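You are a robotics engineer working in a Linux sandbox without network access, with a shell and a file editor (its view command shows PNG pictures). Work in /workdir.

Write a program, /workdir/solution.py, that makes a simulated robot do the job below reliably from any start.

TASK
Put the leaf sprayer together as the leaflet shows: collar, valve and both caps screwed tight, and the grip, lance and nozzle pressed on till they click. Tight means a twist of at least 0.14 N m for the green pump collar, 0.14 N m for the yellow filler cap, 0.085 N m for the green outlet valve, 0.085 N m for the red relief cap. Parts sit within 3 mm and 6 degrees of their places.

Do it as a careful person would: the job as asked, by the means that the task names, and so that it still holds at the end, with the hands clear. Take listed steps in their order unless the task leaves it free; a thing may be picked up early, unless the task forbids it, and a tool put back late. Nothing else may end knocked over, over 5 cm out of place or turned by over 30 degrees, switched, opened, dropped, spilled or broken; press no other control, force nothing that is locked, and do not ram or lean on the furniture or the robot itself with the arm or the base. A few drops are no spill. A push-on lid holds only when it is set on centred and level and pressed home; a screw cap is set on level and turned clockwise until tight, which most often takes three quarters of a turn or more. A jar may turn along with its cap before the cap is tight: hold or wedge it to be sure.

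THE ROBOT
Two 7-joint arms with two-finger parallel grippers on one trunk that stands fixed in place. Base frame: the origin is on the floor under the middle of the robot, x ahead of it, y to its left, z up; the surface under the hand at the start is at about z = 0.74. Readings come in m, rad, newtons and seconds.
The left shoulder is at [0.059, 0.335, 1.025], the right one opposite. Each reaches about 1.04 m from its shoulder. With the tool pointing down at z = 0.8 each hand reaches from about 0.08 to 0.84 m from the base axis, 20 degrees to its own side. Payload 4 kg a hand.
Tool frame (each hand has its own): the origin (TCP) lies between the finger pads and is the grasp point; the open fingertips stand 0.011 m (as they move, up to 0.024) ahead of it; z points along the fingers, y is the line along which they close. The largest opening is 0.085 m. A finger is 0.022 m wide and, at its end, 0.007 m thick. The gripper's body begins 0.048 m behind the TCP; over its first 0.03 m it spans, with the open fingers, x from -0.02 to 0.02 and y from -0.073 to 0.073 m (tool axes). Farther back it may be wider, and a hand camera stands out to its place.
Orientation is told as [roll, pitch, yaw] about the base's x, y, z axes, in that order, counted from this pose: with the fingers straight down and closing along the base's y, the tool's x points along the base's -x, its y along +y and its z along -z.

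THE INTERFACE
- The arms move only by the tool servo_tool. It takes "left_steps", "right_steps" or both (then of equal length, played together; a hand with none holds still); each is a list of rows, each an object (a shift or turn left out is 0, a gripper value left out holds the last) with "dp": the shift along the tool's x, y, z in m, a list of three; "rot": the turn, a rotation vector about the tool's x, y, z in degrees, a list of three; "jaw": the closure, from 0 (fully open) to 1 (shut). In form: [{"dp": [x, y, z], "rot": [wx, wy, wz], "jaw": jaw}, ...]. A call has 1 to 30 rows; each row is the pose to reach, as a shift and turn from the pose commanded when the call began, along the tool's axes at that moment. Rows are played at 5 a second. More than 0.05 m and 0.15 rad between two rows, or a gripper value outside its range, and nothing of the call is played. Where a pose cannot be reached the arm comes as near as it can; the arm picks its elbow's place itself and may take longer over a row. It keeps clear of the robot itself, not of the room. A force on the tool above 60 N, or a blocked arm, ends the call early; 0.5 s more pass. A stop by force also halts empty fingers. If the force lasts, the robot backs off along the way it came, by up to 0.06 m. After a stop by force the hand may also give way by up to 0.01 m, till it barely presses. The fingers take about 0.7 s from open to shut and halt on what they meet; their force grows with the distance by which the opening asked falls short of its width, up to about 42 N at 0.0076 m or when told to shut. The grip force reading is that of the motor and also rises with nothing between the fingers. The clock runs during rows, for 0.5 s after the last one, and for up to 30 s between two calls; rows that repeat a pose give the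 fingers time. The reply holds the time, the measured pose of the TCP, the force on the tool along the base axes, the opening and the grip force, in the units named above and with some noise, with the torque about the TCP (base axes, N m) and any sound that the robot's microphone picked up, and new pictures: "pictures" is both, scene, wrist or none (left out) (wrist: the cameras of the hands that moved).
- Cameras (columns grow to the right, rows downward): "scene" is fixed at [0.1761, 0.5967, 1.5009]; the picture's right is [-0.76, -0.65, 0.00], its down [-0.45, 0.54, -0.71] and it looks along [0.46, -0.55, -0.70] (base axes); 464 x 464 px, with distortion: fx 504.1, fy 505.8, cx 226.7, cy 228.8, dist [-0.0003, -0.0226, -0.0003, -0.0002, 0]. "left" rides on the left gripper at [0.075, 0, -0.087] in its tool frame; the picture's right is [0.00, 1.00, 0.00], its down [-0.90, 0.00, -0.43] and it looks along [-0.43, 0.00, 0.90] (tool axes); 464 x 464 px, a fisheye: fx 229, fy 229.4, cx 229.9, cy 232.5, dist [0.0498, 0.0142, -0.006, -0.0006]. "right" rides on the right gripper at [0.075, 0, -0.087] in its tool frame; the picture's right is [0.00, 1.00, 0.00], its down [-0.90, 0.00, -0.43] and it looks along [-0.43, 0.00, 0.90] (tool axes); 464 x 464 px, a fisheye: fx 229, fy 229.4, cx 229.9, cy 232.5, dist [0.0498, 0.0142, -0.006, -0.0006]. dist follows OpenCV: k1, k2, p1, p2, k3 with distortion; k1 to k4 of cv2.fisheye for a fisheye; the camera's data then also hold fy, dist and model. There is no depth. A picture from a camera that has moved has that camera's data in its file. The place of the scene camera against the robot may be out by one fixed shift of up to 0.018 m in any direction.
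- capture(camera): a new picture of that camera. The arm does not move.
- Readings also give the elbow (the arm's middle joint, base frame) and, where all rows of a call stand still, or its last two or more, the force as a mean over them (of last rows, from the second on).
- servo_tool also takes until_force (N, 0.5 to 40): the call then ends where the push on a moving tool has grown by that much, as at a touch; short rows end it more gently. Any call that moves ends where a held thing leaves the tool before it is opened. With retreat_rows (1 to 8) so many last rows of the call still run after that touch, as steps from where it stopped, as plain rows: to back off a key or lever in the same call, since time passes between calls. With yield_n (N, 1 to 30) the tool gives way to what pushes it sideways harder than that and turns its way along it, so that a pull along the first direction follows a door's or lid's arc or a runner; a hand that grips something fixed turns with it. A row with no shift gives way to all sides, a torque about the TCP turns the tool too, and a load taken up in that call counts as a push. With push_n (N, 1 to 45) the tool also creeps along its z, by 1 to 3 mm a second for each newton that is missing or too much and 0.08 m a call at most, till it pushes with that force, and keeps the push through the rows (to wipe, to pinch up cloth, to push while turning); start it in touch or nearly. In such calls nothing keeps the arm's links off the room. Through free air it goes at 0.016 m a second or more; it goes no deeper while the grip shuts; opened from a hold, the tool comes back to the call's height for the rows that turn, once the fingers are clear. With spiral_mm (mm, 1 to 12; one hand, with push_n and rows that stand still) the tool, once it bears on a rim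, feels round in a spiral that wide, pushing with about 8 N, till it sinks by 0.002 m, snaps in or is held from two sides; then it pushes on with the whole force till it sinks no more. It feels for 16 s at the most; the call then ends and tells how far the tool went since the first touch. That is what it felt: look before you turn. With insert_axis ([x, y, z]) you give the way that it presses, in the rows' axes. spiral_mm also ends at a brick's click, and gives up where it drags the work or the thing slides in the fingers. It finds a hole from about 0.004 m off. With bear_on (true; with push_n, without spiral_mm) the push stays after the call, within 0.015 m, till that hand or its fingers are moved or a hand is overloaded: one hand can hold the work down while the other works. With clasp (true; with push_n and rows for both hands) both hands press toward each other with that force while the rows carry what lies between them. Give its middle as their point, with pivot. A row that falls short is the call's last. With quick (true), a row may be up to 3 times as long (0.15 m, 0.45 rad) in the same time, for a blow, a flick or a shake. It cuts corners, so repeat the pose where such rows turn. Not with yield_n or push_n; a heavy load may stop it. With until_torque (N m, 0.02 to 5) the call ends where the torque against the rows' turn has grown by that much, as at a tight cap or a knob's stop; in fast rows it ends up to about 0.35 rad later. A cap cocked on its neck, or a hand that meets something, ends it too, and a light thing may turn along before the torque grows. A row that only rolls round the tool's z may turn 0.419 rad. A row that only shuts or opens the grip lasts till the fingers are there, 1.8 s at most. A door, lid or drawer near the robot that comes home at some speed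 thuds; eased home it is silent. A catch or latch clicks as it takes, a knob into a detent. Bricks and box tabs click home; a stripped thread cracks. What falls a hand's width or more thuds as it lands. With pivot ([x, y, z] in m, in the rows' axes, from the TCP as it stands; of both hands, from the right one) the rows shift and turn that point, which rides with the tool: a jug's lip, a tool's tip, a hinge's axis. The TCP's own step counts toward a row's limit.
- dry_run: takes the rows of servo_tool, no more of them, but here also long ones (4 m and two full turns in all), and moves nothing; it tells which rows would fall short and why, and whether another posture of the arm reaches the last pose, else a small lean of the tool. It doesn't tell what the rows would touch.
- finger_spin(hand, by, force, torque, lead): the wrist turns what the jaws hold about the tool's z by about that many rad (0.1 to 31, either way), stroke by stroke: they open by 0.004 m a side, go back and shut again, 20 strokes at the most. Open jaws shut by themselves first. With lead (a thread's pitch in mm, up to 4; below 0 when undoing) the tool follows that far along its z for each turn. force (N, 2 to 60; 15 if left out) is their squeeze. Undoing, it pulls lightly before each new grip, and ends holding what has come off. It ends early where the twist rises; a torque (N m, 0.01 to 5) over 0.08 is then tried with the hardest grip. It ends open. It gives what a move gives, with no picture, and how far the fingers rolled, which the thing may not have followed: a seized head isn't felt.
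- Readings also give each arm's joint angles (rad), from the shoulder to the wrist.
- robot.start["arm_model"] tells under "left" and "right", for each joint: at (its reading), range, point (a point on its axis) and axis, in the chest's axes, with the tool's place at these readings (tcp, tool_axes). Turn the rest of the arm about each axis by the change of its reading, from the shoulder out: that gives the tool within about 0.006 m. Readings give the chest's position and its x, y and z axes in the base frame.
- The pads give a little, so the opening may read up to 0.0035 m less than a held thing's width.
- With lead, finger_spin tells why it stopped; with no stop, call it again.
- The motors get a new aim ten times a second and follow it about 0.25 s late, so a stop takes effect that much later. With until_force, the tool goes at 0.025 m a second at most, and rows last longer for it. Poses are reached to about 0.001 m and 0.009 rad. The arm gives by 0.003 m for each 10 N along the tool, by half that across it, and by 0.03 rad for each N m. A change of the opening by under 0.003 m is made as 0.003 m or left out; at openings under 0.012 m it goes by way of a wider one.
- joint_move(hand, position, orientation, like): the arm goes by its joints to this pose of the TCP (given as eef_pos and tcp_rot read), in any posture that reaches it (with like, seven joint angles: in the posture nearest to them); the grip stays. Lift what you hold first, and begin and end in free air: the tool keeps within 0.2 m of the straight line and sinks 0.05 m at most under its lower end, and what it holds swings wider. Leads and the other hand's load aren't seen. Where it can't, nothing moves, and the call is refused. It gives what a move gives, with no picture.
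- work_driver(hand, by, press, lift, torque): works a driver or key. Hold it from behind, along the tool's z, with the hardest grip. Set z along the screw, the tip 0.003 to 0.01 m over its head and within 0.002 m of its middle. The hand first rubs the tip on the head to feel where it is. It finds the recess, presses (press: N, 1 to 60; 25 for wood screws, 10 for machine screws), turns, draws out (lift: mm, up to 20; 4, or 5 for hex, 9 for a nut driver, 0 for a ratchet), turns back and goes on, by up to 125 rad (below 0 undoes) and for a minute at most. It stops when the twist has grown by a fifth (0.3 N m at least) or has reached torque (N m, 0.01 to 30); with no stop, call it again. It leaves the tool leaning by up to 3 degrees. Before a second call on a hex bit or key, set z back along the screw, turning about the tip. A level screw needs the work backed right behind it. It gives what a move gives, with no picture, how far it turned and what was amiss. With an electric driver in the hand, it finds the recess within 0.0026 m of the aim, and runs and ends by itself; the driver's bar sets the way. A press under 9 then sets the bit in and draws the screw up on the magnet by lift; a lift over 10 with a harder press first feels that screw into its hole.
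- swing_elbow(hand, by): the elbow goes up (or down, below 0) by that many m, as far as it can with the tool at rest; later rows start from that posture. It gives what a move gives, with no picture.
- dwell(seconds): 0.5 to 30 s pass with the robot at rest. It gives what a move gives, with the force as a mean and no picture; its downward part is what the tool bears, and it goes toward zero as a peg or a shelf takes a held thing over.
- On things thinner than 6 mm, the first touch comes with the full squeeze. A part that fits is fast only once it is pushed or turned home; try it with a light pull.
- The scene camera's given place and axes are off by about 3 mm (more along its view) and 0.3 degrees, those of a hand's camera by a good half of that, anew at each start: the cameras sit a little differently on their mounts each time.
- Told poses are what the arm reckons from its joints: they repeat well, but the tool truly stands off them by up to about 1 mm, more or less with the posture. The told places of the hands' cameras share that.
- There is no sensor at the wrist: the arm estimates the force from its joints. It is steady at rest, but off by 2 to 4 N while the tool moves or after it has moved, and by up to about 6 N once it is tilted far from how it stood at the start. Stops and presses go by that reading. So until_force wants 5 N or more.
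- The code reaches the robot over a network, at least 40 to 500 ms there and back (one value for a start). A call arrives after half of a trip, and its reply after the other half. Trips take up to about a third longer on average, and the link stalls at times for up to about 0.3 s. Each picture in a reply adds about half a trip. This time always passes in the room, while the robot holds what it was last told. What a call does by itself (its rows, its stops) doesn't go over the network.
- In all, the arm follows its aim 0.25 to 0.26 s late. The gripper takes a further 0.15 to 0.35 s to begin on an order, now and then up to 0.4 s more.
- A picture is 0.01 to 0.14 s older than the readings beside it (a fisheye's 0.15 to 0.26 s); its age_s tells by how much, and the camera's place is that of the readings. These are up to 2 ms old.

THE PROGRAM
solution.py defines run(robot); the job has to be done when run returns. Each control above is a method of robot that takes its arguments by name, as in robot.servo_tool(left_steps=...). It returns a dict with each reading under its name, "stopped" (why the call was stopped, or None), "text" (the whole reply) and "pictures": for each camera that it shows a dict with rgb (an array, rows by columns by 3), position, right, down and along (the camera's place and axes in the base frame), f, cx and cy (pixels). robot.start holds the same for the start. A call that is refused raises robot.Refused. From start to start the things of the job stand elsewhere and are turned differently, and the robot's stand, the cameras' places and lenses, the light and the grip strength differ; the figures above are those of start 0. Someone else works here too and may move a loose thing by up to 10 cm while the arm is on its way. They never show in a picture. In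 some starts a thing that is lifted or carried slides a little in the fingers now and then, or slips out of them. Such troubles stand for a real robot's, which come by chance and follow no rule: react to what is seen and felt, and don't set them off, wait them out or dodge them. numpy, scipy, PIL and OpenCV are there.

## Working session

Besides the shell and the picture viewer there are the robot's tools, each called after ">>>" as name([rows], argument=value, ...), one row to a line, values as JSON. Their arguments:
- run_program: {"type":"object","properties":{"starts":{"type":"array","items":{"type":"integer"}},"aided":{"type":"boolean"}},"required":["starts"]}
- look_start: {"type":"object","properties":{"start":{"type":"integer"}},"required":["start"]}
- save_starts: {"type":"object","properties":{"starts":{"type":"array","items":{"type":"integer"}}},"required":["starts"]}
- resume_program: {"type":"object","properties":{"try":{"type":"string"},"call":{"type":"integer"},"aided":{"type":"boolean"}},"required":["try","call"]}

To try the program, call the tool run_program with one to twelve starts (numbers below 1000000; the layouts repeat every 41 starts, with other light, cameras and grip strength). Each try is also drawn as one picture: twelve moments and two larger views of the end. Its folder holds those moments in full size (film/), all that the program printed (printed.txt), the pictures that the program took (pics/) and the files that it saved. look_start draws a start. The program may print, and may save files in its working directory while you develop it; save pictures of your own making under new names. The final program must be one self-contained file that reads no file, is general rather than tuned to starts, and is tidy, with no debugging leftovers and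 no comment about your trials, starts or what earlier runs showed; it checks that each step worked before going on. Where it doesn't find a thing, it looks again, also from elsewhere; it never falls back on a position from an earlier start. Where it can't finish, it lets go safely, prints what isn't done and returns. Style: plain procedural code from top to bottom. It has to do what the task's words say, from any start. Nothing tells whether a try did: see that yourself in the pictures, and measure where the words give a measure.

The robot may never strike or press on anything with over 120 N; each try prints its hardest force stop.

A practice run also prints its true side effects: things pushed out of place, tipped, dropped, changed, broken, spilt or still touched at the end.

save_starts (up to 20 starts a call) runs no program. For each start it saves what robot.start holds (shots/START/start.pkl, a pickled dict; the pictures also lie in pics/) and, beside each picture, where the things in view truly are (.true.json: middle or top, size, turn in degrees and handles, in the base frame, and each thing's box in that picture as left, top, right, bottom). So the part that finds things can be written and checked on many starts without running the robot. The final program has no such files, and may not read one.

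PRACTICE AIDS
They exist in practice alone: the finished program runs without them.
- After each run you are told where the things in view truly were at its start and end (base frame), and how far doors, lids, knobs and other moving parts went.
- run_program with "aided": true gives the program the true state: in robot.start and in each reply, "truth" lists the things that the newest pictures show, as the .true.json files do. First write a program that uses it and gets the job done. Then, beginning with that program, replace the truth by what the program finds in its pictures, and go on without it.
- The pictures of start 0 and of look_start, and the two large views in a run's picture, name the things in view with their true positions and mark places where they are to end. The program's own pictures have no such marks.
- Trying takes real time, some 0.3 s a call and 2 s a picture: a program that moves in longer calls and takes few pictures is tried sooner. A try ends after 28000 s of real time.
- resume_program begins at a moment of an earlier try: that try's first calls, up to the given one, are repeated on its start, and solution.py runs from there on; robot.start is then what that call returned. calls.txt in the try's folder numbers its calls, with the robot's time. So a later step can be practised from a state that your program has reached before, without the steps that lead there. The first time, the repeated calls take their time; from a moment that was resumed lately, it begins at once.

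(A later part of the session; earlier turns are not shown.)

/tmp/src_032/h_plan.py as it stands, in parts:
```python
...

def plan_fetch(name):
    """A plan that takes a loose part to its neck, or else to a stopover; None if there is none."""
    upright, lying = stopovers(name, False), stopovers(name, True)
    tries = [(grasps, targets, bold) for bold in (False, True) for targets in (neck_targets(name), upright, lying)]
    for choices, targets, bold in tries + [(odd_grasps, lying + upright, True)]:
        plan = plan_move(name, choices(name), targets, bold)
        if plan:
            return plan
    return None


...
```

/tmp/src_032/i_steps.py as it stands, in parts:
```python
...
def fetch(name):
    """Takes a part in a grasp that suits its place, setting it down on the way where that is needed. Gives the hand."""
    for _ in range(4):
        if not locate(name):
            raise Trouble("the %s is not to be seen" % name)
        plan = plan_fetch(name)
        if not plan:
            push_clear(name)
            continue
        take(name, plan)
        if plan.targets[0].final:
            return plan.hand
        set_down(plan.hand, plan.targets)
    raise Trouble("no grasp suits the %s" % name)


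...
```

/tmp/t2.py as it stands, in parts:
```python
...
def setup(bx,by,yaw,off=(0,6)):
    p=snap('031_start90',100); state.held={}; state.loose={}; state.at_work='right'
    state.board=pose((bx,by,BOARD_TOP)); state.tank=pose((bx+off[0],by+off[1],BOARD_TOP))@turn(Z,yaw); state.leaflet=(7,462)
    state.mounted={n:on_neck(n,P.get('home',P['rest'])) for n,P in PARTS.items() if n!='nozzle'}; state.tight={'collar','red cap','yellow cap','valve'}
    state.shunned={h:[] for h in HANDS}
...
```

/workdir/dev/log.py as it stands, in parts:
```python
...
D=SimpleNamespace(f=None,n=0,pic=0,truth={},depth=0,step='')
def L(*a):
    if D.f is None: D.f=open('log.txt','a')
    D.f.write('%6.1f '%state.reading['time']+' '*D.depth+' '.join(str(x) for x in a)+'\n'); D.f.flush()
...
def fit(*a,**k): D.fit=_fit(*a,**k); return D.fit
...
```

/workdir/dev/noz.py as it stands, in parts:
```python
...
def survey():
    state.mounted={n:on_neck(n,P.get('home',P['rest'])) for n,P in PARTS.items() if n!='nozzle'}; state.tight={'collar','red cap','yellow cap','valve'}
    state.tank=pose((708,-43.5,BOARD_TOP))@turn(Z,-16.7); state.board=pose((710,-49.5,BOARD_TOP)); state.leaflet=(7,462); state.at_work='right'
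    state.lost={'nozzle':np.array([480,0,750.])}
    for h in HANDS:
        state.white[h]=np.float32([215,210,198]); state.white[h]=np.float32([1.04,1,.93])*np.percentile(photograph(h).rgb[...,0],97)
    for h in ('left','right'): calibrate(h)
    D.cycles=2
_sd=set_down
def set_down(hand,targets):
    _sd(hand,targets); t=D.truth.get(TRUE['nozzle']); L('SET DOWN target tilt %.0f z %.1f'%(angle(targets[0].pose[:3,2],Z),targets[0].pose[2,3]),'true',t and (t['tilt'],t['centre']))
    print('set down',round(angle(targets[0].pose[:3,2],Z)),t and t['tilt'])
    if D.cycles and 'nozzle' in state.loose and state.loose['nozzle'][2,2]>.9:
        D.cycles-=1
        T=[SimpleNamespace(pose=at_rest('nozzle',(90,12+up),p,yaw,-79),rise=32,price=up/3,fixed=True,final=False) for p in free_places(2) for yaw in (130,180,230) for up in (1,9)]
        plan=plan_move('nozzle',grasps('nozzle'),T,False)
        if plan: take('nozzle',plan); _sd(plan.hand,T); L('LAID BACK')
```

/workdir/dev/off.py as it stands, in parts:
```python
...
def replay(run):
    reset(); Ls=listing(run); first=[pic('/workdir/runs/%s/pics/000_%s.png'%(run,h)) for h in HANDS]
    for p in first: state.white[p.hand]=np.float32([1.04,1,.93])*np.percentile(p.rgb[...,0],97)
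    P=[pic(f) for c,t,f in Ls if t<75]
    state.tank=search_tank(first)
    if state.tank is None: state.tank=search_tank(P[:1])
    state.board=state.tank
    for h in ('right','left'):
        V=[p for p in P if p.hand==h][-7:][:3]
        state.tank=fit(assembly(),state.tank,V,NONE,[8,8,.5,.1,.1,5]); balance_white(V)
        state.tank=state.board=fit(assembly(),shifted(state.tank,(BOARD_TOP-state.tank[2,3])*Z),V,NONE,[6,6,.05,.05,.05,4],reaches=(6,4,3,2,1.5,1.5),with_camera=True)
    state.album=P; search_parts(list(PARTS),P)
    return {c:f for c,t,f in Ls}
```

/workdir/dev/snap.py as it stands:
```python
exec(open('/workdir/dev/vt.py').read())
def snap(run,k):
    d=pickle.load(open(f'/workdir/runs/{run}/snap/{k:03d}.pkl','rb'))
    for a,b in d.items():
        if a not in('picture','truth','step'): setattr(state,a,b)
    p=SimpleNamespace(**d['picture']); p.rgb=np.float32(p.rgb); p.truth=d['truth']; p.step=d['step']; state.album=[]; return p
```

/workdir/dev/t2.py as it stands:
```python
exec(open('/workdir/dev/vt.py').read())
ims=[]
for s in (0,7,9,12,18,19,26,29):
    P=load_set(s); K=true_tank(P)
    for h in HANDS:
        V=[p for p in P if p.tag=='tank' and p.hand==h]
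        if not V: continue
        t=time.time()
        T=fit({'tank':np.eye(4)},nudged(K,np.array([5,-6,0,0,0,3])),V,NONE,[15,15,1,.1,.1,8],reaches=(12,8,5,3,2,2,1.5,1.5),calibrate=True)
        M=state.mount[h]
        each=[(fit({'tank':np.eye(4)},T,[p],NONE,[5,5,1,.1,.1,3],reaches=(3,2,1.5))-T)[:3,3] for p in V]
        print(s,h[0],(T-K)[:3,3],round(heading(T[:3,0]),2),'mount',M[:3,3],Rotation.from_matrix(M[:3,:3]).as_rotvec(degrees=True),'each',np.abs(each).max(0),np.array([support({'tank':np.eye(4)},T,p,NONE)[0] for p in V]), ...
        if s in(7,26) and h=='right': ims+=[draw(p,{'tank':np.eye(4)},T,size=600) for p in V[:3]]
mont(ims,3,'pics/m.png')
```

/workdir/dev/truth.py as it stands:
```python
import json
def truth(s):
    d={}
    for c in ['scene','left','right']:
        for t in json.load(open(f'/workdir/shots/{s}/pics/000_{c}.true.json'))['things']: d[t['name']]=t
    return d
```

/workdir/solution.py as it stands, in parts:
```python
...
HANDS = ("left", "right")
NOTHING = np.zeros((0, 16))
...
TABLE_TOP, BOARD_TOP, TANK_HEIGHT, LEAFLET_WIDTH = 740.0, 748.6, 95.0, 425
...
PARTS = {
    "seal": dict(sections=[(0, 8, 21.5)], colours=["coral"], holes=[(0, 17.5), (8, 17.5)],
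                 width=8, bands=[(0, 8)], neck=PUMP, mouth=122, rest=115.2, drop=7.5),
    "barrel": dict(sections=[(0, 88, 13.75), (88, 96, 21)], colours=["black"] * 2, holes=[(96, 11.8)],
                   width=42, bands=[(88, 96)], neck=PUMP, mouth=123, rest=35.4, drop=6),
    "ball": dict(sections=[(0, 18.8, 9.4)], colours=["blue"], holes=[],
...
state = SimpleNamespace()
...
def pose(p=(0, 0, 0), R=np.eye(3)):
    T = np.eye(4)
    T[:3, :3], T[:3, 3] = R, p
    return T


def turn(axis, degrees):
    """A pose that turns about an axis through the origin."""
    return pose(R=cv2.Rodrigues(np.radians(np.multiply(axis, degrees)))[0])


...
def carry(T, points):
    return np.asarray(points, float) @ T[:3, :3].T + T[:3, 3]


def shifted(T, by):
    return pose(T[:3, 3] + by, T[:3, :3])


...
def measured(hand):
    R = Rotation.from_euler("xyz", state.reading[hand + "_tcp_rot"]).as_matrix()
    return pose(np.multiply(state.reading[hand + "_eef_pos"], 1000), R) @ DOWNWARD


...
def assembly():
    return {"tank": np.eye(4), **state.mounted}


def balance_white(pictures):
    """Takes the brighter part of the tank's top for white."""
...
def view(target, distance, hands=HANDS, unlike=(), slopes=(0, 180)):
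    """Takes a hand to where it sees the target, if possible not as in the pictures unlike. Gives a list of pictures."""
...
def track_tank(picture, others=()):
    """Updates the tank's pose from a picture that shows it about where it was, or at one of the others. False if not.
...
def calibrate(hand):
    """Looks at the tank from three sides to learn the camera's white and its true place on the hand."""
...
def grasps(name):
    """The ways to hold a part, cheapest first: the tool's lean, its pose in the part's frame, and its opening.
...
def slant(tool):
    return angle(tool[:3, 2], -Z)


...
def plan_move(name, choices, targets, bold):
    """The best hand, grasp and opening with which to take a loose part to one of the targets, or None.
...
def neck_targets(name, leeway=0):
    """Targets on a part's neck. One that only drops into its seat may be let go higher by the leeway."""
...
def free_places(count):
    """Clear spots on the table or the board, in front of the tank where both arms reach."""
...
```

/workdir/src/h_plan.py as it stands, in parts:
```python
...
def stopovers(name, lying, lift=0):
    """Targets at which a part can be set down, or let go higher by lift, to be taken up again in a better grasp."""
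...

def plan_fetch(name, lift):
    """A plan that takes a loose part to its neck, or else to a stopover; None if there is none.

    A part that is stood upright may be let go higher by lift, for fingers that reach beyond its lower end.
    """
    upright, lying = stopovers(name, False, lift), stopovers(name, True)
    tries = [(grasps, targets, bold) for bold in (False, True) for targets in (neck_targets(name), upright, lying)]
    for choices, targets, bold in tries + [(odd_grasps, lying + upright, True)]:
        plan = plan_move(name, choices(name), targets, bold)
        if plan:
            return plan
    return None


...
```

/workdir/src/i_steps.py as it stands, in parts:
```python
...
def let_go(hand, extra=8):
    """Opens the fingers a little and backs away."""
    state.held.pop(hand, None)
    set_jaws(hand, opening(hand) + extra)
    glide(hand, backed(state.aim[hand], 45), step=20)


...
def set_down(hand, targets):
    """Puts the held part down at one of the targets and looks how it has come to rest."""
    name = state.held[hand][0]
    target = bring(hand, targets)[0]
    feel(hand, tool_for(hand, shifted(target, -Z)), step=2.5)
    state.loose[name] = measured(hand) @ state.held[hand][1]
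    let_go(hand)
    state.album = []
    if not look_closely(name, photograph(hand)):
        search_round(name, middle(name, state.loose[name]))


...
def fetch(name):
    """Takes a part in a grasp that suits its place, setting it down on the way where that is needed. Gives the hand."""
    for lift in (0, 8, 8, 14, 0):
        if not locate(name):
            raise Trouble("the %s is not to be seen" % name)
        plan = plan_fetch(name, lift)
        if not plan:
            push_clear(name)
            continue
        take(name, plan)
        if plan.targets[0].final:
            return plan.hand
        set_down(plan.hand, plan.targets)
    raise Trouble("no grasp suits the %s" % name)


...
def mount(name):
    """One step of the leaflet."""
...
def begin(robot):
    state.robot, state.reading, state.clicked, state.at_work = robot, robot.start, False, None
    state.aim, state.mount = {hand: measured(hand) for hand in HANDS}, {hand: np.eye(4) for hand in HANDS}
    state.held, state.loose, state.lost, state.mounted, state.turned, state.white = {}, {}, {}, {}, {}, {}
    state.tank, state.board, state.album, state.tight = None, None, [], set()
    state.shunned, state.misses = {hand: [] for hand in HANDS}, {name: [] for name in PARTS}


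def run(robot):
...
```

```bash
cd /workdir; grep -v "picture\|track_tank" runs/034_start130/log.txt | cut -c1-200
```

```text
 998.7 calibrate [0. 0. 0.] [0. 0. 0.] white [244.4 235.  218.6] cpu 3.9
 998.7 calibrate [0. 0. 0.] [0. 0. 0.] white [203.8 196.  182.3] cpu 3.4
 998.7 === MOUNT nozzle call 2
 998.7 > search_round nozzle
1008.1  #3 servo r 6  p [-235.8  -40.9  181.3] sl 0 yaw -30.0 F [0.3 0.9 0.5] Tz 0.03 w 31.2 q [0.6 0.3 1.1 0.5]  
1008.1  search_parts missing [] cpu 1.2
1014.3  #5 servo r 20  p [-231.7  -35.6  121. ] sl 12 yaw 90.5 F [-0.4  0.6  0.3] Tz 0.10 w 31.2 q [ 0.6 -0.2  0.7  2.3]  
1014.3  search_parts missing [] cpu 4.9
1014.3 plan_move None cpu 1.5
1014.3 plan_move None cpu 23.1
1014.3 plan_move left slant 45 lean 45 w 24+16 cpu 2.4
1014.3 > take nozzle
1014.3  > park right
1048.4   #7 servo r 17  p [ -73.5 -560.3  251.5] sl 0 yaw -0.0 F [-0.5 -0.1  1. ] Tz -0.03 w 31.2 q [0.4 0.2 1.3 2.1]  
1054.2  #8 servo l 25  p [-245.1  -47.7   49.3] sl 45 yaw 139.9 F [3.1 0.9 0.6] Tz 0.20 w 39.7 q [1.  0.  1.2 0.8]  
1054.2  look_closely True sup 0.37 err [-1.8 -2.7 -0.6] tilt 90/90 yaw 138/-41 cpu 1.4
1054.2  TROUBLE in take the nozzle lies otherwise than it seemed
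1054.2 > recover nozzle
1054.2  > relocate_tank
1060.9   #10 servo l 22  p [-38.9  12.7 220.8] sl 12 yaw -130.0 F [0.9 2.3 1.3] Tz -0.17 w 39.7 q [0.9 0.  1.3 0.2]  
1060.9  > relocate_tank
1062.2   #12 servo l 2  p [-38.1  11.9 218. ] sl 12 yaw -129.5 F [0.1 1.9 1.4] Tz 0.04 w 39.7 q [0.9 0.  1.3 0.2]  
1062.2  > check_seat filter
1062.2   look_at_seat True [ 0.  -0.1  0. ] tilt 0.1 sup 0.93 TRUE seat [  0.1   0.2 224.9] tilt 0 relyaw -9 cpu 0.0
1062.2 === MOUNT nozzle call 13
1062.2 plan_move None cpu 1.2
1062.2 plan_move None cpu 24.6
1062.2 plan_move left slant 34 lean 56 w 24+16 cpu 2.8
1062.2 > take nozzle
1095.9  #14 servo l 18  p [-244.7  -42.7   60.3] sl 34 yaw 138.5 F [1.2 0.1 1.9] Tz 0.20 w 39.7 q [ 0.9 -0.   1.1  0.9]  
1095.9  look_closely True sup 0.41 err [-2.  -1.8 -0.7] tilt 90/90 yaw 138/-41 cpu 0.9
1100.0  #16 servo l 12 {'until_force': 7} p [-234.   -19.1   23.2] sl 34 yaw 138.2 F [0.8 1.1 1.3] Tz 0.09 w 39.7 q [1.  0.  1.  0.8]  
1101.3  #17 servo l 1  p [-234.  -19.   23.] sl 34 yaw 137.8 F [-0.1  1.3  1.1] Tz -0.08 w 23.7 q [1.  0.  1.  0.8]  
1102.7  #18 servo l 4  p [-234.9  -18.4   58. ] sl 34 yaw 137.8 F [ 2.4  0.4 -1.2] Tz 0.13 w 23.7 q [ 0.9 -0.   1.   0.9]  
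1102.7 > set_down left
1105.6  #19 servo l 11  p [-281.  -140.7   56.1] sl 35 yaw 139.9 F [0.2 1.4 1.5] Tz 0.07 w 23.7 q [ 1.  -0.   1.1  0.6]  
1105.6  look_in_hand sup 0.41 moved [0.  0.2 0. ] [0.3 0.  0.6] err [-1.8 -2.1 -1.8] tilt 90/90 yaw 139/-39 | before err [-1.5 -2.4 -1.7] tilt 90/90 yaw 140/-39
1109.1  #21 servo l 14 {'until_force': 7} p [-280.6 -141.2   24.7] sl 35 yaw 140.8 F [2.3 1.5 2.8] Tz 0.06 w 23.7 q [ 1.  -0.   1.1  0.6]  
1110.6  #22 servo l 1  p [-280.8 -141.2   22.9] sl 35 yaw 140.8 F [2.1 2.5 2.2] Tz -0.03 w 31.7 q [ 1.  -0.   1.1  0.6]  
1111.9  #23 servo l 4  p [-295.3 -161.6   60.1] sl 35 yaw 140.8 F [ 0.9 -0.6  0.3] Tz 0.13 w 31.7 q [ 1.  -0.   1.2  0.6]  
1111.9  look_closely True sup 0.67 err [-3.6 -3.  -1.7] tilt 84/90 yaw 145/-37 cpu 0.5
1111.9 SET DOWN target tilt 90 z 753.0 true (90, [0.397, -0.095, 0.75])
1111.9 plan_move None cpu 1.0
1111.9 plan_move left slant 28 lean 56 w 24+16 cpu 0.8
1111.9 > take nozzle
1115.6  #25 servo l 3  p [-286.4 -161.3   61.8] sl 27 yaw 142.0 F [0.1 0.4 0.6] Tz 0.07 w 40.3 q [ 1.  -0.1  1.3  0.8]  
1115.6  look_closely True sup 0.74 err [-1.4 -0.2 -3.6] tilt 89/90 yaw 144/-37 cpu 0.9
1115.6  TROUBLE in take the nozzle lies otherwise than it seemed
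1115.6 > recover nozzle
1115.6  > relocate_tank
1121.9   #27 servo l 20  p [-35.2  17.7 219. ] sl 12 yaw -149.6 F [ 0.4  0.3 -0.8] Tz 0.07 w 40.3 q [ 0.9 -0.1  1.3  0.5]  
1121.9  > relocate_tank
1123.2   #29 servo l 2  p [-34.6  17.6 219.7] sl 12 yaw -149.6 F [ 0.3  0.1 -0.7] Tz 0.07 w 40.3 q [ 0.9 -0.1  1.3  0.5]  
1123.2  > check_seat filter
1123.2   look_at_seat True [ 0.1 -0.  -0.2] tilt 0.1 sup 0.95 TRUE seat [  0.1   0.2 224.9] tilt 0 relyaw -9 cpu 0.0
1123.2 === MOUNT nozzle call 30
1123.2 plan_move None cpu 1.1
1123.2 plan_move None cpu 11.8
1123.2 plan_move left slant 9 lean 80 w 24+16 cpu 4.2
1123.2 > take nozzle
1144.4  #31 servo l 14  p [-278.  -139.6   67.3] sl 8 yaw 143.4 F [-0.1 -0.5  0.7] Tz 0.07 w 40.3 q [ 0.9 -0.3  1.   1. ]  
1144.4  look_closely True sup 0.76 err [-1.9 -0.7 -3.3] tilt 89/90 yaw 144/-37 cpu 1.4
1148.5  #33 servo l 10 {'until_force': 7} p [-275.8 -134.4   22.3] sl 9 yaw 143.2 F [ 1.5 -0.1  1.4] Tz 0.13 w 40.3 q [ 0.9 -0.2  0.9  1. ]  
1149.9  #34 servo l 1  p [-275.7 -134.4   23.1] sl 9 yaw 143.2 F [1.7 0.1 1.5] Tz 0.09 w 23.7 q [ 0.9 -0.2  0.9  1. ]  
1151.2  #35 servo l 4  p [-275.7 -134.8   57.7] sl 9 yaw 143.2 F [0.2 0.5 2.1] Tz -0.04 w 23.7 q [ 0.9 -0.3  1.   1. ]  
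1151.2 > set_down left
1153.2  #36 servo l 11  p [-228.7  -20.4  151.8] sl 10 yaw 140.1 F [ 1.7 -0.1  1. ] Tz 0.05 w 0.0 q [ 0.7 -0.3  1.1  1.3] HEARD thud STOP stopped in row 7 (left hand): the held thing left the tool; th
1153.2  TROUBLE in travel the left hand was stopped on its way
1153.2  TROUBLE in set_down the left hand was stopped on its way
1153.2 > recover nozzle
1153.2  > put_away left
1154.0   #37 servo l 1  p [-228.7  -20.4  151.8] sl 10 yaw 140.1 F [ 1.6 -0.3  0.9] Tz -0.02 w 0.0 q [ 0.7 -0.3  1.1  1.3]  
1155.1   #38 servo l 1  p [-228.7  -20.4  151.8] sl 10 yaw 140.1 F [ 1.6 -0.3  0.9] Tz -0.02 w 8.0 q [ 0.7 -0.3  1.1  1.3]  
1156.5   #39 servo l 4  p [-231.7  -27.6  196.4] sl 10 yaw 140.1 F [3.  3.3 2.2] Tz 0.18 w 8.0 q [ 0.6 -0.3  1.2  1.3]  
1156.5  > relocate_tank
1159.7   #40 servo l 12  p [-35.3  18.  219. ] sl 12 yaw -149.3 F [0.3 0.5 1.2] Tz -0.06 w 8.0 q [ 0.9 -0.1  1.3  0.5]  
1159.7  > search_round nozzle
1162.1   #42 servo l 7  p [-234.    -9.6  185.4] sl 0 yaw 170.0 F [ 0.5 -0.6  2.4] Tz 0.02 w 8.0 q [ 0.6 -0.3  1.2  1. ]  
1162.1   search_parts missing [] cpu 1.3
1165.6   #44 servo l 6  p [-368.8  -33.9  124.9] sl 0 yaw 150.1 F [0.5 1.  1.5] Tz 0.06 w 8.0 q [ 0.5 -0.4  0.8  1. ]  
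1165.6   search_parts missing [] cpu 10.8
1165.6  > relocate_tank
1180.2   #46 servo l 14  p [-37.7  13.7 220.3] sl 12 yaw -129.8 F [-0.6  1.3  0.6] Tz -0.05 w 8.0 q [ 0.9 -0.   1.3  0.2]  
1180.2  > check_seat filter
1180.2   look_at_seat True [ 0. -0.  0.] tilt 0.2 sup 0.93 TRUE seat [  0.1   0.2 224.9] tilt 0 relyaw -9 cpu 0.0
1180.2 === MOUNT nozzle call 47
1180.2 plan_move right slant 25 lean 68 w 24+16 cpu 1.3
1180.2 > take nozzle
1180.2  > park left
1186.8   #48 servo l 19  p [-391.5  512.3  254.4] sl 0 yaw -89.9 F [0.6 0.5 1.4] Tz -0.06 w 8.0 q [0.4 0.2 1.3 0.6]  
1192.0  #49 servo r 22  p [-367.9  -64.4   65. ] sl 25 yaw 27.0 F [ 1.7 -0.5  1.7] Tz 0.26 w 40.3 q [ 0.7 -0.3  0.5  1.9]  
1192.0  look_closely True sup 0.81 err [ 1.1 -0.4 -0.4] tilt 90/90 yaw 26/27 cpu 1.4
1196.3  #51 servo r 11 {'until_force': 7} p [-377.8  -47.9   21.9] sl 22 yaw 26.3 F [ 0.4 -1.5  0.6] Tz 0.00 w 40.3 q [ 0.8 -0.3  0.4  1.8]  
1197.5  #52 servo r 1  p [-377.7  -48.    21.8] sl 22 yaw 26.3 F [ 0.5 -1.4  0.6] Tz 0.01 w 23.2 q [ 0.8 -0.3  0.4  1.8]  
1198.8  #53 servo r 4  p [-377.5  -48.    57. ] sl 22 yaw 26.4 F [ 1.4 -0.9  2.3] Tz 0.05 w 23.2 q [ 0.7 -0.3  0.5  1.8]  
1198.8 > insert right nozzle
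1206.1  #54 servo r 28  p [-55.   40.6 299.8] sl 57 yaw -146.1 F [2.3 0.5 0.7] Tz 0.13 w 23.2 q [ 1.   0.1  1.5 -0.7]  
1208.5  #55 servo r 9  p [ 41.2 -16.2 271.9] sl 68 yaw -176.5 F [ 1.  -3.3  2.3] Tz 0.18 w 23.2 q [ 1.2  0.1  1.6 -1.4]  
1208.5  look_in_hand sup 0.63 moved [-0.3 -0.6 -0.1] [-0.  0.  0.] err [0.5 0.7 1.5] tilt 0/1 yaw 163/-101 | before err [-0.1  0.7  1.2] tilt 0/1 yaw 163/-101
1208.5  > look_at_spout
1213.6  #57 servo l 21  p [-20.    5.2 342.3] sl 24 yaw -110.7 F [1.4 1.6 0.8] Tz -0.25 w 8.0 q [ 0.8  0.   1.3 -0.2]  
1213.6  > park left
1218.7   #59 servo l 21  p [-391.   513.2  253.6] sl 0 yaw -90.2 F [1.5 0.4 2. ] Tz -0.03 w 8.0 q [0.4 0.2 1.3 0.6]  
1218.7  look_at_spout pics 1 yaw before 163.3 after 168.6 err [0.3 0.3 0.9] tilt 0/1 yaw 169/-101
1219.8  #60 servo r 2  p [ 39.3 -16.  272.1] sl 68 yaw 178.0 F [ 0.3 -0.5  1.6] Tz 0.03 w 23.2 q [ 1.1  0.1  1.5 -1.3]  
1219.8  look_in_hand sup 0.60 moved [-0.  -0.2  0. ] [-0.  0.  0.] err [1.5 0.4 0.7] tilt 0/1 yaw 163/-107 | before err [1.3 0.4 0.7] tilt 0/1 yaw 163/-107
1219.8  > look_at_spout
1224.9  #62 servo l 21  p [-19.7   7.  342.7] sl 24 yaw -111.0 F [ 1.5  0.9 -0.4] Tz -0.14 w 8.0 q [ 0.8  0.   1.3 -0.2]  
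1224.9  > park left
1230.1   #64 servo l 21  p [-392.   512.6  254. ] sl 0 yaw -90.0 F [1.2 0.9 1.1] Tz 0.01 w 8.0 q [0.4 0.2 1.3 0.6]  
1230.1  look_at_spout pics 1 yaw before 163.1 after 163.7 err [0.7 0.4 0.6] tilt 0/1 yaw 164/-107
1233.2  #65 servo r 16 {'until_force': 7} p [ 38.9 -15.6 254.6] sl 68 yaw 177.6 F [ 1.7 -0.2  4.9] Tz 0.07 w 23.2 q [ 1.1  0.1  1.5 -1.2]  STOP stopped in row 11 (right hand): the force on the tool ch
1233.2  lower z 242.9 cpu 0.0
1233.2  > feel_for_hole right
1234.5   #66 servo r 4  p [ 38.7 -15.9 254.1] sl 68 yaw 177.6 F [1.7 0.6 8.3] Tz 0.09 w 23.2 q [ 1.1  0.1  1.5 -1.2]  
1235.9   #67 servo r 4  p [ 38.7 -14.8 249.3] sl 68 yaw 177.5 F [ 0.8 -1.   1. ] Tz -0.03 w 23.2 q [ 1.1  0.1  1.5 -1.2]  
1235.9  feel_for_hole [1.1 1.1 0. ] cpu 0.0
1237.7  #68 servo r 3 {'until_force': 7} p [ 38.8 -14.3 242.4] sl 68 yaw 177.8 F [ 1.1 -0.7  1. ] Tz 0.19 w 23.2 q [ 1.1  0.1  1.5 -1.2]  STOP stopped in row 3 (right hand): the force on the tool chan
1237.7  lower z 230.8 cpu 0.0
1237.7 > press right
1239.6  #69 servo r 7  p [ 38.5 -14.6 241. ] sl 69 yaw 177.9 F [ 2.2 -0.2 13.5] Tz 0.14 w 23.2 q [ 1.1  0.1  1.5 -1.2]  
1241.4  #70 servo r 6  p [ 38.3 -14.5 236.3] sl 69 yaw 177.7 F [ 2.6 -1.3 19.2] Tz -0.07 w 23.2 q [ 1.1  0.1  1.5 -1.2] HEARD snap 
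1242.8  #71 servo r 4  p [ 38.5 -14.6 236.5] sl 69 yaw 177.7 F [ 1.7 -1.3  1.3] Tz 0.04 w 23.2 q [ 1.1  0.1  1.5 -1.2]  
1242.8 press True cpu 0.0
1243.9 #72 servo r 1  p [ 38.6 -14.7 236.3] sl 68 yaw 177.7 F [ 1.7 -1.5  0.7] Tz 0.04 w 31.2 q [ 1.1  0.1  1.5 -1.2]  
1245.3 #73 servo r 4  p [ 49.  -55.8 253. ] sl 68 yaw 177.7 F [ 1.4 -1.3  1.2] Tz -0.01 w 31.2 q [ 1.1  0.1  1.5 -1.2]  
1245.3 > park left
1246.3  #74 servo l 2  p [-392.4  512.5  249.9] sl 0 yaw -90.0 F [0.7 0.8 1.3] Tz -0.01 w 8.0 q [0.4 0.2 1.3 0.6]  
1246.3 > park right
1250.2  #75 servo r 16  p [ -73.2 -561.   249.6] sl 0 yaw -160.0 F [-0.2  1.1 -0.1] Tz -0.16 w 31.2 q [ 0.5  0.6  1.3 -0.5]  
1254.2 #76 servo r 16  p [-48.8 -28.  309.7] sl 24 yaw 147.5 F [-2.   2.7  2. ] Tz -0.10 w 31.2 q [ 0.6  0.7  1.1 -2.2]  
1254.2 > park right
1258.2  #78 servo r 16  p [ -73.3 -560.9  250.2] sl 0 yaw -160.0 F [ 0.5  1.5 -0.4] Tz 0.06 w 31.2 q [ 0.5  0.6  1.3 -0.5]  
1263.5 #79 servo l 23  p [-65.6 125.  299.6] sl 21 yaw 114.5 F [ 2.9  1.8 -0.3] Tz -0.16 w 8.0 q [ 0.7 -0.5  1.2  2.1]  
1265.1 #80 servo l 5  p [-51.3  21.2 311.6] sl 24 yaw 87.8 F [1.9 2.2 1.7] Tz -0.12 w 8.0 q [ 0.7 -0.6  1.2  2.4]  
1270.7 #82 servo l 23  p [-77.5  11.1 296.2] sl 32 yaw -116.0 F [0.1 1.  0.9] Tz -0.11 w 8.0 q [ 0.5  0.   0.8 -0.1]  
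1274.2 #83 servo l 14  p [-101.4    4.7  288. ] sl 36 yaw -29.8 F [ 0.8  3.5 -0.1] Tz -0.38 w 8.0 q [ 0.4  0.4  0.6 -1.4]  
1274.2 FINAL seal TRUE seat [ -1.1  -1.2 115.4] tilt 0 relyaw -10
1274.2 FINAL barrel TRUE seat [-0.4  0.  35.4] tilt 0 relyaw 104
1274.2 FINAL ball TRUE seat [-1.4 -0.3 39. ] tilt 8 relyaw 16
1274.2 FINAL plunger TRUE seat [-0.1 -0.9 57.9] tilt 1 relyaw -73
1274.2 FINAL collar TRUE seat [ -0.4   0.  104.9] tilt 0 relyaw -152
1274.2 FINAL grip TRUE seat [  0.8  -0.6 154.9] tilt 1 relyaw -72
1274.2 FINAL poppet TRUE seat [ 0.2 -0.9 93.4] tilt 0 relyaw 103
1274.2 FINAL strainer TRUE seat [ 0.4 -0.9 70.4] tilt 0 relyaw -40
1274.2 FINAL red cap TRUE seat [  0.2  -0.9 100.4] tilt 0 relyaw 63
1274.2 FINAL yellow cap TRUE seat [  0.4  -0.9 100.9] tilt 0 relyaw -8
1274.2 FINAL dip tube TRUE seat [-0.9 -0.1 15.4] tilt 0 relyaw 40
1274.2 FINAL valve TRUE seat [-2.4  1.5 99.9] tilt 0 relyaw -40
1274.2 FINAL lance TRUE seat [  0.1   0.2 146.9] tilt 0 relyaw 7
1274.2 FINAL filter TRUE seat [ -0.9  -0.1 224.9] tilt 0 relyaw -8
1274.2 FINAL nozzle TRUE seat [ -7.2   0.  225.4] tilt 1 relyaw 0
1274.2 FINAL tank (-152.0, -107.0, 104.9)
1274.2 > park left
1278.7  #85 servo l 18  p [-391.9  513.2  250.2] sl 0 yaw -20.2 F [-1.4  0.7  0.3] Tz 0.01 w 8.0 q [ 0.5  0.5  1.3 -0.5]  
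1278.7 > park right
1279.6  #86 servo r 2  p [ -72.9 -560.3  250.1] sl 0 yaw -160.0 F [1.  0.8 0. ] Tz -0.01 w 31.2 q [ 0.5  0.6  1.3 -0.5]  
1279.6 END real 484 cpu 121
```

```bash
cd /workdir; export OMP_NUM_THREADS=1 OPENBLAS_NUM_THREADS=1; python - <<'E'
def sub(p,old,new):
    s=open(p).read(); assert old in s,old; open(p,'w').write(s.replace(old,new))
sub('src/h_plan.py','''def plan_fetch(name, lift):
    """A plan that takes a loose part to its neck, or else to a stopover; None if there is none.

    A part that is stood upright may be let go higher by lift, for fingers that reach beyond its lower end.
    """
    upright, lying = stopovers(name, False, lift), stopovers(name, True)
''','''def plan_fetch(name):
    """A plan that takes a loose part to its neck, or else to a stopover; None if there is none.

    Where one stopover has not helped, the part may be let go a little above the table to stand it upright:
    the fingers that take it lying often reach beyond its lower end.
    """
    upright, lying = stopovers(name, False, (0, 8, 8, 14)[state.stopovers[name] % 4]), stopovers(name, True)
''')
sub('src/i_steps.py','''    for lift in (0, 8, 8, 14, 0):
''','''    for _ in range(4):
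''')
sub('src/i_steps.py','plan_fetch(name, lift)','plan_fetch(name)')
sub('src/i_steps.py','''    state.loose[name] = measured(hand) @ state.held[hand][1]
    let_go(hand)
''','''    state.loose[name] = measured(hand) @ state.held[hand][1]
    state.stopovers[name] += 1
    let_go(hand)
''')
sub('src/i_steps.py','''    state.shunned, state.misses = {hand: [] for hand in HANDS}, {name: [] for name in PARTS}
''','''    state.shunned, state.misses = {hand: [] for hand in HANDS}, {name: [] for name in PARTS}
    state.stopovers = dict.fromkeys(PARTS, 0)
''')
sub('dev/noz.py','''    for h in ('left','right'): calibrate(h)
    D.cycles=2
''','''    for h in ('right','left'):
        ps=[]
        for _ in range(3): ps+=view(carry(state.tank,115*Z),150,[h],ps); track_tank(ps[-1])
        balance_white(ps); state.tank=fit(assembly(),shifted(state.tank,(BOARD_TOP-state.tank[2,3])*Z),ps,NOTHING,[6,6,.05,.05,.05,4],reaches=(6,4,3,2,1.5,1.5),with_camera=True); L('mount',state.mount[h][:3,3])
    D.cycles=2; state.stopovers['nozzle']=1
''')
sub('dev/noz.py',"_sd(plan.hand,T); L('LAID BACK')","_sd(plan.hand,T); L('LAID BACK'); state.stopovers['nozzle']=1")
E
diff /tmp/src_032 src; cat src/[a-z]_*.py dev/log.py dev/noz.py > solution.py; python -c "import solution"
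```

```text
diff /tmp/src_032/h_plan.py src/h_plan.py
195,196c195,200
<     """A plan that takes a loose part to its neck, or else to a stopover; None if there is none."""
<     upright, lying = stopovers(name, False), stopovers(name, True)
---
>     """A plan that takes a loose part to its neck, or else to a stopover; None if there is none.
> 
>     Where one stopover has not helped, the part may be let go a little above the table to stand it upright:
>     the fingers that take it lying often reach beyond its lower end.
>     """
>     upright, lying = stopovers(name, False, (0, 8, 8, 14)[state.stopovers[name] % 4]), stopovers(name, True)
diff /tmp/src_032/i_steps.py src/i_steps.py
84a85
>     state.stopovers[name] += 1
397a399
>     state.stopovers = dict.fromkeys(PARTS, 0)
```

>>> resume_program(try="033_start130", call=585, aided=true)

```text
start 130: the program ran to its end; ended at 1232 s after 88 calls; force stops 0; side effects: none; picture: runs/035_start130/film.png
truly, at the start (base frame, m): pump seal middle [0.492, -0.034, 0.744], turned -158.0 degrees; pump barrel middle [0.691, 0.247, 0.797], turned 22.0 degrees; valve ball middle [0.471, 0.18, 0.749], turned -118.0 degrees; pump plunger middle [0.77, 0.21, 0.803], turned -90.0 degrees; filler strainer middle [0.767, -0.316, 0.775], turned -170.0 degrees; dip tube middle [0.81, -0.4, 0.802], turned -90.0 degrees; nozzle filter middle [0.511, -0.156, 0.749], turned -175.0 degrees; relief poppet middle [0.606, 0.223, 0.763], turned 43.0 degrees; green pump collar middle [0.7, 0.132, 0.765], turned 104.0 degrees; black pump grip middle [0.713, 0.404, 0.755], turned -91.0 degrees; yellow filler cap middle [0.739, -0.418, 0.762], turned -112.0 degrees; green outlet valve middle [0.586, -0.317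, 0.763], turned -106.0 degrees; brass lance middle [0.78, 0.29, 0.793], turned -90.0 degrees; orange nozzle middle [0.741, -0.503, 0.75], turned -80.0 degrees; red relief cap middle [0.538, -0.234, 0.754], turned -90.0 degrees; sprayer tank middle [0.71, -0.075, 0.81], turned -90.0 degrees
truly, at the end (base frame, m): green pump collar middle [0.725, 0.014, 0.87], turned 101.0 degrees; black pump grip middle [0.726, 0.013, 0.918], turned -180.0 degrees; yellow filler cap middle [0.692, -0.1, 0.863], turned -115.0 degrees; green outlet valve middle [0.742, -0.05, 0.878], turned -147.0 degrees; brass lance middle [0.743, -0.052, 0.94], turned -100.0 degrees; orange nozzle middle [0.736, -0.05, 0.99], turned -106.0 degrees; red relief cap middle [0.674, -0.032, 0.863], turned -44.0 degrees; muslin middle [0.646, -0.644, 0.757], its own corners [[0.753, -0.58, 0.741], [0.712, -0.685, 0.741], [0.673, -0.785, 0.761], [0.499, -0.572, 0.741]], 38% lying open
Trouble: the nozzle lies otherwise than it seemed
set down 0 0
set down 0 0
The sprayer is put together.
```

```bash
cd /workdir; grep -v "picture\|track_tank\|FINAL" runs/035_start130/log.txt | cut -c1-190 | sed -n 14,150p
```

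```text
1039.8 === MOUNT nozzle call 18
1039.8 > search_round nozzle
1043.6  #19 servo l 11  p [-246.9  -30.4  181.8] sl 0 yaw -90.1 F [0.9 1.  0. ] Tz 0.03 w 23.7 q [ 0.6  0.4  1.2 -0.5]  
1043.6  search_parts missing [] cpu 2.4
1050.4  #21 servo l 17  p [-250.1  -24.9  120.5] sl 12 yaw 10.4 F [0.7 1.3 1.8] Tz -0.01 w 23.7 q [ 0.6  0.8  0.8 -1.8]  
1050.4  search_parts missing [] cpu 8.6
1050.4 plan_move None cpu 1.4
1050.4 plan_move left slant 34 lean 56 w 24+16 cpu 2.4
1050.4 > take nozzle
1069.1  #23 servo l 23  p [-256.6  -34.4  147.3] sl 19 yaw -139.6 F [1.1 2.9 1. ] Tz 0.01 w 39.7 q [ 0.7  0.3  1.  -0.1]  
1073.1  #24 servo l 17  p [-241.2  -41.4   58.1] sl 34 yaw 139.6 F [0.6 3.1 2.2] Tz -0.24 w 39.7 q [0.9 0.1 1.1 0.9]  
1073.1  look_closely True sup 0.63 err [-1.5 -0.4  0.2] tilt 90/90 yaw 140/-41 cpu 1.3
1073.1  TROUBLE in take the nozzle lies otherwise than it seemed
1073.1 > recover nozzle
1073.1  > relocate_tank
1079.5   #26 servo l 18  p [-35.6  18.  219.6] sl 12 yaw -149.5 F [0.7 0.9 0.1] Tz 0.01 w 39.7 q [0.9 0.  1.3 0.6]  
1079.5  > relocate_tank
1080.9   #28 servo l 2  p [-35.1  17.1 219.5] sl 12 yaw -149.6 F [0.3 1.5 0.5] Tz 0.05 w 39.7 q [0.9 0.  1.3 0.6]  
1080.9  > check_seat filter
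1080.9   look_at_seat True [-0.   0.1 -0.2] tilt 0.3 sup 0.95 TRUE seat [  0.1   0.2 224.9] tilt 0 relyaw -9 cpu 0.0
1080.9 === MOUNT nozzle call 29
1080.9 plan_move None cpu 1.4
1080.9 plan_move left slant 34 lean 56 w 24+16 cpu 1.8
1080.9 > take nozzle
1088.7  #30 servo l 16  p [-241.4  -42.    58.2] sl 34 yaw 139.8 F [ 1.9  0.8 -0.5] Tz 0.19 w 39.7 q [0.9 0.1 1.1 0.9]  
1088.7  look_closely True sup 0.65 err [-1.4 -0.1  0.3] tilt 90/90 yaw 140/-41 cpu 1.9
1093.5  #32 servo l 11 {'until_force': 7} p [-230.9  -17.1   21.3] sl 34 yaw 139.9 F [1.4 1.6 2.4] Tz -0.07 w 39.7 q [1.  0.1 1.  0.9]  
1094.9  #33 servo l 1  p [-231.5  -18.2   21.5] sl 34 yaw 139.8 F [1.4 1.2 2.7] Tz -0.03 w 23.2 q [1.  0.1 1.  0.9]  
1096.2  #34 servo l 4  p [-231.2  -17.3   56.4] sl 34 yaw 139.9 F [2.1 0.3 1.4] Tz 0.18 w 23.2 q [0.9 0.1 1.  0.9]  
1096.2 > set_down left
1101.2  #35 servo l 21  p [-247.4 -201.1   49.2] sl 56 yaw 135.9 F [-2.8 -1.8 -0.5] Tz -0.02 w 23.2 q [ 1.3 -0.5  1.1  2.1]  
1101.2  look_in_hand sup 0.58 moved [3.  1.5 4.8] [ 0.4 -0.  -0.3] err [-0.6  0.9  0.1] tilt 0/17 yaw 151/-119 | before err [4.4 4.  0.3] tilt 0/17 yaw 150/-119
1102.5  #37 servo l 2  p [-244.2 -196.9   49.1] sl 56 yaw 135.3 F [-1.9 -0.6 -1.9] Tz 0.05 w 23.2 q [ 1.3 -0.5  1.1  2.1]  
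1102.5  look_in_hand sup 0.60 moved [-0.3  0.   0.2] [ 0.3 -0.  -0.2] err [-1.4  0.2 -0.4] tilt 0/17 yaw 150/-119 | before err [-1.4  0.3  0. ] tilt 0/17 yaw 150/-119
1106.1  #39 servo l 14 {'until_force': 7} p [-243.8 -196.6   16.5] sl 56 yaw 134.9 F [-1.7 -0.8  1. ] Tz 0.16 w 23.2 q [ 1.3 -0.5  1.1  2.1]  
1107.2  #40 servo l 1  p [-243.8 -196.6   16.7] sl 56 yaw 134.7 F [-1.6 -0.8  1.1] Tz 0.16 w 31.2 q [ 1.3 -0.5  1.1  2.1]  
1108.6  #41 servo l 4  p [-225.8 -163.7   41.9] sl 56 yaw 134.9 F [ 0.6 -1.4 -0.9] Tz -0.18 w 31.2 q [ 1.3 -0.5  1.2  2.1]  
1108.6  look_closely True sup 0.82 err [-0.4  1.5 -0. ] tilt 0/0 yaw 164/-107 cpu 0.2
1108.6 SET DOWN target tilt 0 z 749.0 true (0, [0.396, -0.169, 0.757])
1108.6 plan_move left slant 56 lean 56 w 24+16 cpu 11.0
1108.6 > take nozzle
1123.0  #43 servo l 10  p [-215.6 -169.    55.3] sl 56 yaw 118.8 F [ 0.  -2.1  2. ] Tz -0.28 w 40.0 q [ 1.5 -0.5  1.7  2.1]  
1123.0  look_closely True sup 0.84 err [-0.2  1.4 -0. ] tilt 0/0 yaw 164/-107 cpu 0.4
1126.2  #45 servo l 10 {'until_force': 7} p [-241.3 -196.4   30. ] sl 56 yaw 118.8 F [-2.   0.1  1.9] Tz 0.10 w 40.0 q [ 1.4 -0.5  1.6  2.1]  
1127.6  #46 servo l 1  p [-241.1 -196.2   30.3] sl 56 yaw 118.8 F [-2.   0.2  2. ] Tz 0.10 w 24.0 q [ 1.4 -0.5  1.6  2.1]  
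1129.0  #47 servo l 4  p [-241.2 -196.5   65.7] sl 56 yaw 118.8 F [-0.2 -2.  -1.5] Tz -0.31 w 24.0 q [ 1.4 -0.5  1.6  2.1]  
1129.0 > set_down left
1133.7  #48 servo l 20  p [-318.5  -23.1   61.3] sl 47 yaw 139.7 F [ 2.  -0.4  1.6] Tz 0.41 w 24.0 q [ 1.1 -0.   1.6  1.3]  
1133.7  look_in_hand sup 0.69 moved [0.7 0.1 1. ] [-0.1  0.  -0.2] err [-0.2 -0.1 -0.3] tilt 90/90 yaw 140/-41 | before err [ 0.5 -0.6  0.7] tilt 90/90 yaw 140/-41
1137.0  #50 servo l 13 {'until_force': 7} p [-317.2  -23.    29.2] sl 47 yaw 139.7 F [-0.3 -1.2 -0.1] Tz 0.07 w 24.0 q [ 1.2 -0.   1.6  1.3]  
1138.0  #51 servo l 1  p [-317.1  -23.    29.1] sl 47 yaw 139.7 F [-0.4 -1.2 -0.1] Tz 0.07 w 32.3 q [ 1.2 -0.   1.6  1.3]  
1139.4  #52 servo l 4  p [-308.5  -54.9   60.3] sl 47 yaw 139.7 F [ 0.8 -0.2  0.3] Tz 0.11 w 32.3 q [ 1.2 -0.   1.7  1.3]  
1139.4  look_closely True sup 0.60 err [-0.6 -0.3  0.2] tilt 90/90 yaw 148/-33 cpu 0.6
1139.4 LAID BACK
1139.4 plan_move None cpu 1.1
1139.4 plan_move left slant 34 lean 56 w 24+16 cpu 1.5
1139.4 > take nozzle
1145.8  #54 servo l 12  p [-327.2  -18.7   57.8] sl 34 yaw 147.7 F [1.  1.4 2. ] Tz 0.05 w 40.3 q [0.8 0.1 1.  0.7]  
1145.8  look_closely True sup 0.63 err [-1.4  0.6  0.1] tilt 90/90 yaw 148/-33 cpu 0.8
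1149.7  #56 servo l 12 {'until_force': 7} p [-321.3    6.7   21.5] sl 34 yaw 147.7 F [0.9 3.1 2. ] Tz 0.01 w 40.3 q [0.9 0.1 0.9 0.7]  
1150.9  #57 servo l 1  p [-321.6    5.9   21.5] sl 34 yaw 147.7 F [0.3 2.1 1.6] Tz -0.01 w 23.2 q [0.9 0.1 0.9 0.7]  
1152.2  #58 servo l 4  p [-320.7    6.3   57.1] sl 34 yaw 147.8 F [2.  1.8 0.3] Tz 0.07 w 23.2 q [0.8 0.1 1.  0.7]  
1152.2 > set_down left
1157.5  #59 servo l 22  p [-170.3 -122.6   49.2] sl 56 yaw 149.8 F [-1.  -1.5  2.4] Tz 0.00 w 23.2 q [ 1.2 -0.5  1.1  2.1]  
1157.5  look_in_hand sup 0.69 moved [-1.7  1.4  0.9] [-0.3  0.1  0.3] err [-0.9  1.  -1.7] tilt 0/0 yaw 165/-107 | before err [0.2 0.1 0.2] tilt 0/0 yaw 165/-107
1160.9  #61 servo l 13 {'until_force': 7} p [-169.  -123.6   17.8] sl 56 yaw 150.2 F [-3.1  1.7 -0.3] Tz 0.53 w 23.2 q [ 1.3 -0.5  1.   2.1]  
1162.4  #62 servo l 1  p [-169.1 -123.6   17.8] sl 56 yaw 150.2 F [-3.1  1.7 -0.5] Tz 0.52 w 31.2 q [ 1.3 -0.5  1.   2.1]  
1163.7  #63 servo l 4  p [-160.2  -87.7   43.6] sl 56 yaw 150.2 F [-2.7 -0.3 -0.2] Tz 0.18 w 31.2 q [ 1.3 -0.5  1.1  2.1]  
1163.7  look_closely True sup 0.80 err [-0.4  1.3  0. ] tilt 0/0 yaw 158/-113 cpu 0.3
1163.7 SET DOWN target tilt 0 z 749.0 true (0, [0.487, -0.119, 0.757])
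1163.7 plan_move None cpu 12.4
1163.7 plan_move left slant 34 lean 34 w 24+16 cpu 1.1
1163.7 > take nozzle
1183.1  #65 servo l 23  p [-216.8 -142.3   67.8] sl 34 yaw 83.3 F [1.7 0.4 1.3] Tz 0.06 w 40.3 q [0.8 0.2 0.5 1.3]  
1183.1  look_closely True sup 0.78 err [-1.  1. -0.] tilt 0/0 yaw 156/-113 cpu 0.5
1186.4  #67 servo l 10 {'until_force': 7} p [-192.7 -138.2   30.3] sl 34 yaw 81.3 F [-0.2  2.3  1.5] Tz -0.11 w 40.3 q [0.9 0.2 0.4 1.3]  
1187.6  #68 servo l 1  p [-192.7 -138.6   30.4] sl 34 yaw 81.3 F [0.  2.4 1.9] Tz -0.12 w 23.7 q [0.9 0.2 0.4 1.3]  
1189.0  #69 servo l 4  p [-192.2 -138.5   65.3] sl 34 yaw 81.3 F [2.2 2.2 1.6] Tz -0.15 w 23.7 q [0.8 0.1 0.4 1.4]  
1189.0 > insert left nozzle
1193.3  #70 servo l 16  p [ 26.8  -3.2 298.4] sl 34 yaw 88.3 F [1.6 2.1 2.1] Tz -0.13 w 23.7 q [ 0.8 -0.2  1.1  2.4]  
1193.3  look_in_hand sup 0.72 moved [-0.1  0.5 -0.1] [-0.  -0.   0.1] err [-1.6  1.1  0.1] tilt 0/0 yaw 163/-106 | before err [-1.7  0.6 -0. ] tilt 0/0 yaw 163/-106
1197.7  #72 servo l 16 {'until_force': 7} p [ 26.8  -3.1 269.8] sl 34 yaw 88.4 F [0.5 3.1 8.8] Tz -0.14 w 23.7 q [ 0.8 -0.2  1.   2.3]  
1197.7  lower z 232.0 cpu 0.0
1197.7 > press left
1199.2  #73 servo l 5  p [ 26.5  -3.3 268.2] sl 35 yaw 88.3 F [-0.2  2.8 13.6] Tz -0.07 w 23.7 q [ 0.8 -0.2  1.   2.3]  
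1201.0  #74 servo l 6  p [ 26.6  -3.1 263.5] sl 35 yaw 88.4 F [-0.1  1.5 20.3] Tz -0.07 w 23.7 q [ 0.8 -0.2  1.   2.3] HEARD snap 
1202.5  #75 servo l 5  p [ 26.3  -3.3 263.7] sl 35 yaw 88.4 F [-0.3  2.5  2.2] Tz -0.20 w 23.7 q [ 0.8 -0.2  1.   2.3]  
1202.5 press True cpu 0.0
1203.7 #76 servo l 1  p [ 26.3  -3.6 263.3] sl 35 yaw 88.4 F [-0.4  2.8  1.7] Tz -0.27 w 31.7 q [ 0.8 -0.2  1.   2.3]  
1205.1 #77 servo l 4  p [  2.1 -10.6 300.9] sl 35 yaw 88.4 F [0.5 2.8 2.2] Tz -0.23 w 31.7 q [ 0.8 -0.2  1.1  2.3]  
1205.1 > park left
1210.8  #78 servo l 24  p [-388.7  510.9  252.3] sl 0 yaw 179.8 F [-0.6  2.3  0.7] Tz 0.03 w 31.7 q [0.4 0.1 1.3 2.1]  
1210.8 > park right
1211.8  #79 servo r 2  p [ -69.  -561.9  252.4] sl 0 yaw -160.0 F [-0.8  1.   3. ] Tz 0.06 w 31.2 q [ 0.5  0.5  1.3 -0.5]  
1216.2 #80 servo l 18  p [-53.7  27.  310.1] sl 24 yaw 107.5 F [0.4 0.8 1.5] Tz -0.06 w 31.7 q [ 0.6 -0.2  1.1  2.2]  
1216.2 > park left
1220.7  #82 servo l 18  p [-388.7  511.8  251.9] sl 0 yaw 179.9 F [-0.4  1.7 -0.2] Tz 0.00 w 31.7 q [0.4 0.1 1.3 2.1]  
1224.5 #83 servo r 16  p [-88.9 -52.  285. ] sl 36 yaw -148.5 F [-1.3  1.8  3.4] Tz -0.20 w 31.2 q [ 0.4  0.3  0.5 -1.3]  
1226.9 #85 servo r 8  p [-44.7 -21.9 312.3] sl 12 yaw -109.4 F [-1.3  1.2  0.8] Tz -0.23 w 31.2 q [ 0.7  0.1  1.4 -0.7]  
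1226.9 > park left
1228.0  #87 servo l 2  p [-388.2  511.6  251.6] sl 0 yaw 179.8 F [0.2 2.1 0.8] Tz 0.08 w 31.7 q [0.4 0.1 1.3 2.1]  
1228.0 > park right
1232.0  #88 servo r 17  p [ -68.7 -561.8  252. ] sl 0 yaw -89.9 F [-1.6  0.7  1.5] Tz 0.00 w 31.2 q [0.4 0.2 1.3 0.6]  
1232.0 END real 348 cpu 64
```

```bash
cd /workdir; export OMP_NUM_THREADS=1 OPENBLAS_NUM_THREADS=1; cat src/[a-z]_*.py > solution.py; cp solution.py /tmp/solution_036.py; rm -rf /tmp/src_036; cp -r src /tmp/src_036; cat > /tmp/t3.py <<'E'
__name__='x'; exec(open('/tmp/t2.py').read())
import truth as TR
places=set()
for n in range(41):
    try: c=TR.truth(n)['sprayer tank']['centre']; places.add((round(c[0]*1000),round(c[1]*1000+25.5,-1)))
    except Exception as e: pass
print(sorted(places),flush=True)
for bx,by in sorted(places,reverse=True)[:7]:
    setup(bx,by,-24,(12,0)); out=[]; t=time.time(); p=free_places(3)[0]
    for yaw in range(0,360,45):
        state.loose['nozzle']=pose(p)@turn(Z,yaw); pl=plan_move('nozzle',grasps('nozzle'),neck_targets('nozzle'),False); out.append(pl and pl.hand[0]+'%d'%slant(pl.grasp))
    print(bx,by,out,'%.0f'%(time.time()-t),flush=True)
E
timeout 240 python /tmp/t3.py
```

```text
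[(610, -150.0), (610, -100.0), (610, -50.0), (610, 0.0), (610, 50.0), (660, -150.0), (660, -100.0), (660, -50.0), (660, 0.0), (660, 50.0), (710, -50.0)]
710 -50.0 ['r24', 'r24', 'r24', 'r24', 'r34', 'l34', 'r24', 'r24'] 8
660 50.0 ['l15', 'r24', 'r24', 'r24', 'l15', 'l15', 'l15', 'r24'] 7
660 0.0 ['r24', 'r24', 'r24', 'r24', 'l24', 'l15', 'r24', 'r24'] 8
660 -50.0 ['r16', 'r16', 'r16', 'r16', 'r24', 'l24', 'r15', 'r15'] 5
660 -100.0 ['r15', 'r15', 'r15', 'r15', 'r15', 'r15', 'r15', 'r15'] 6
660 -150.0 ['r7', 'r7', 'r7', 'r7', 'r7', 'r7', 'r7', 'r7'] 4
610 50.0 ['r16', 'r16', 'r16', 'r16', 'l7', 'l7', 'r15', 'r15'] 5
```

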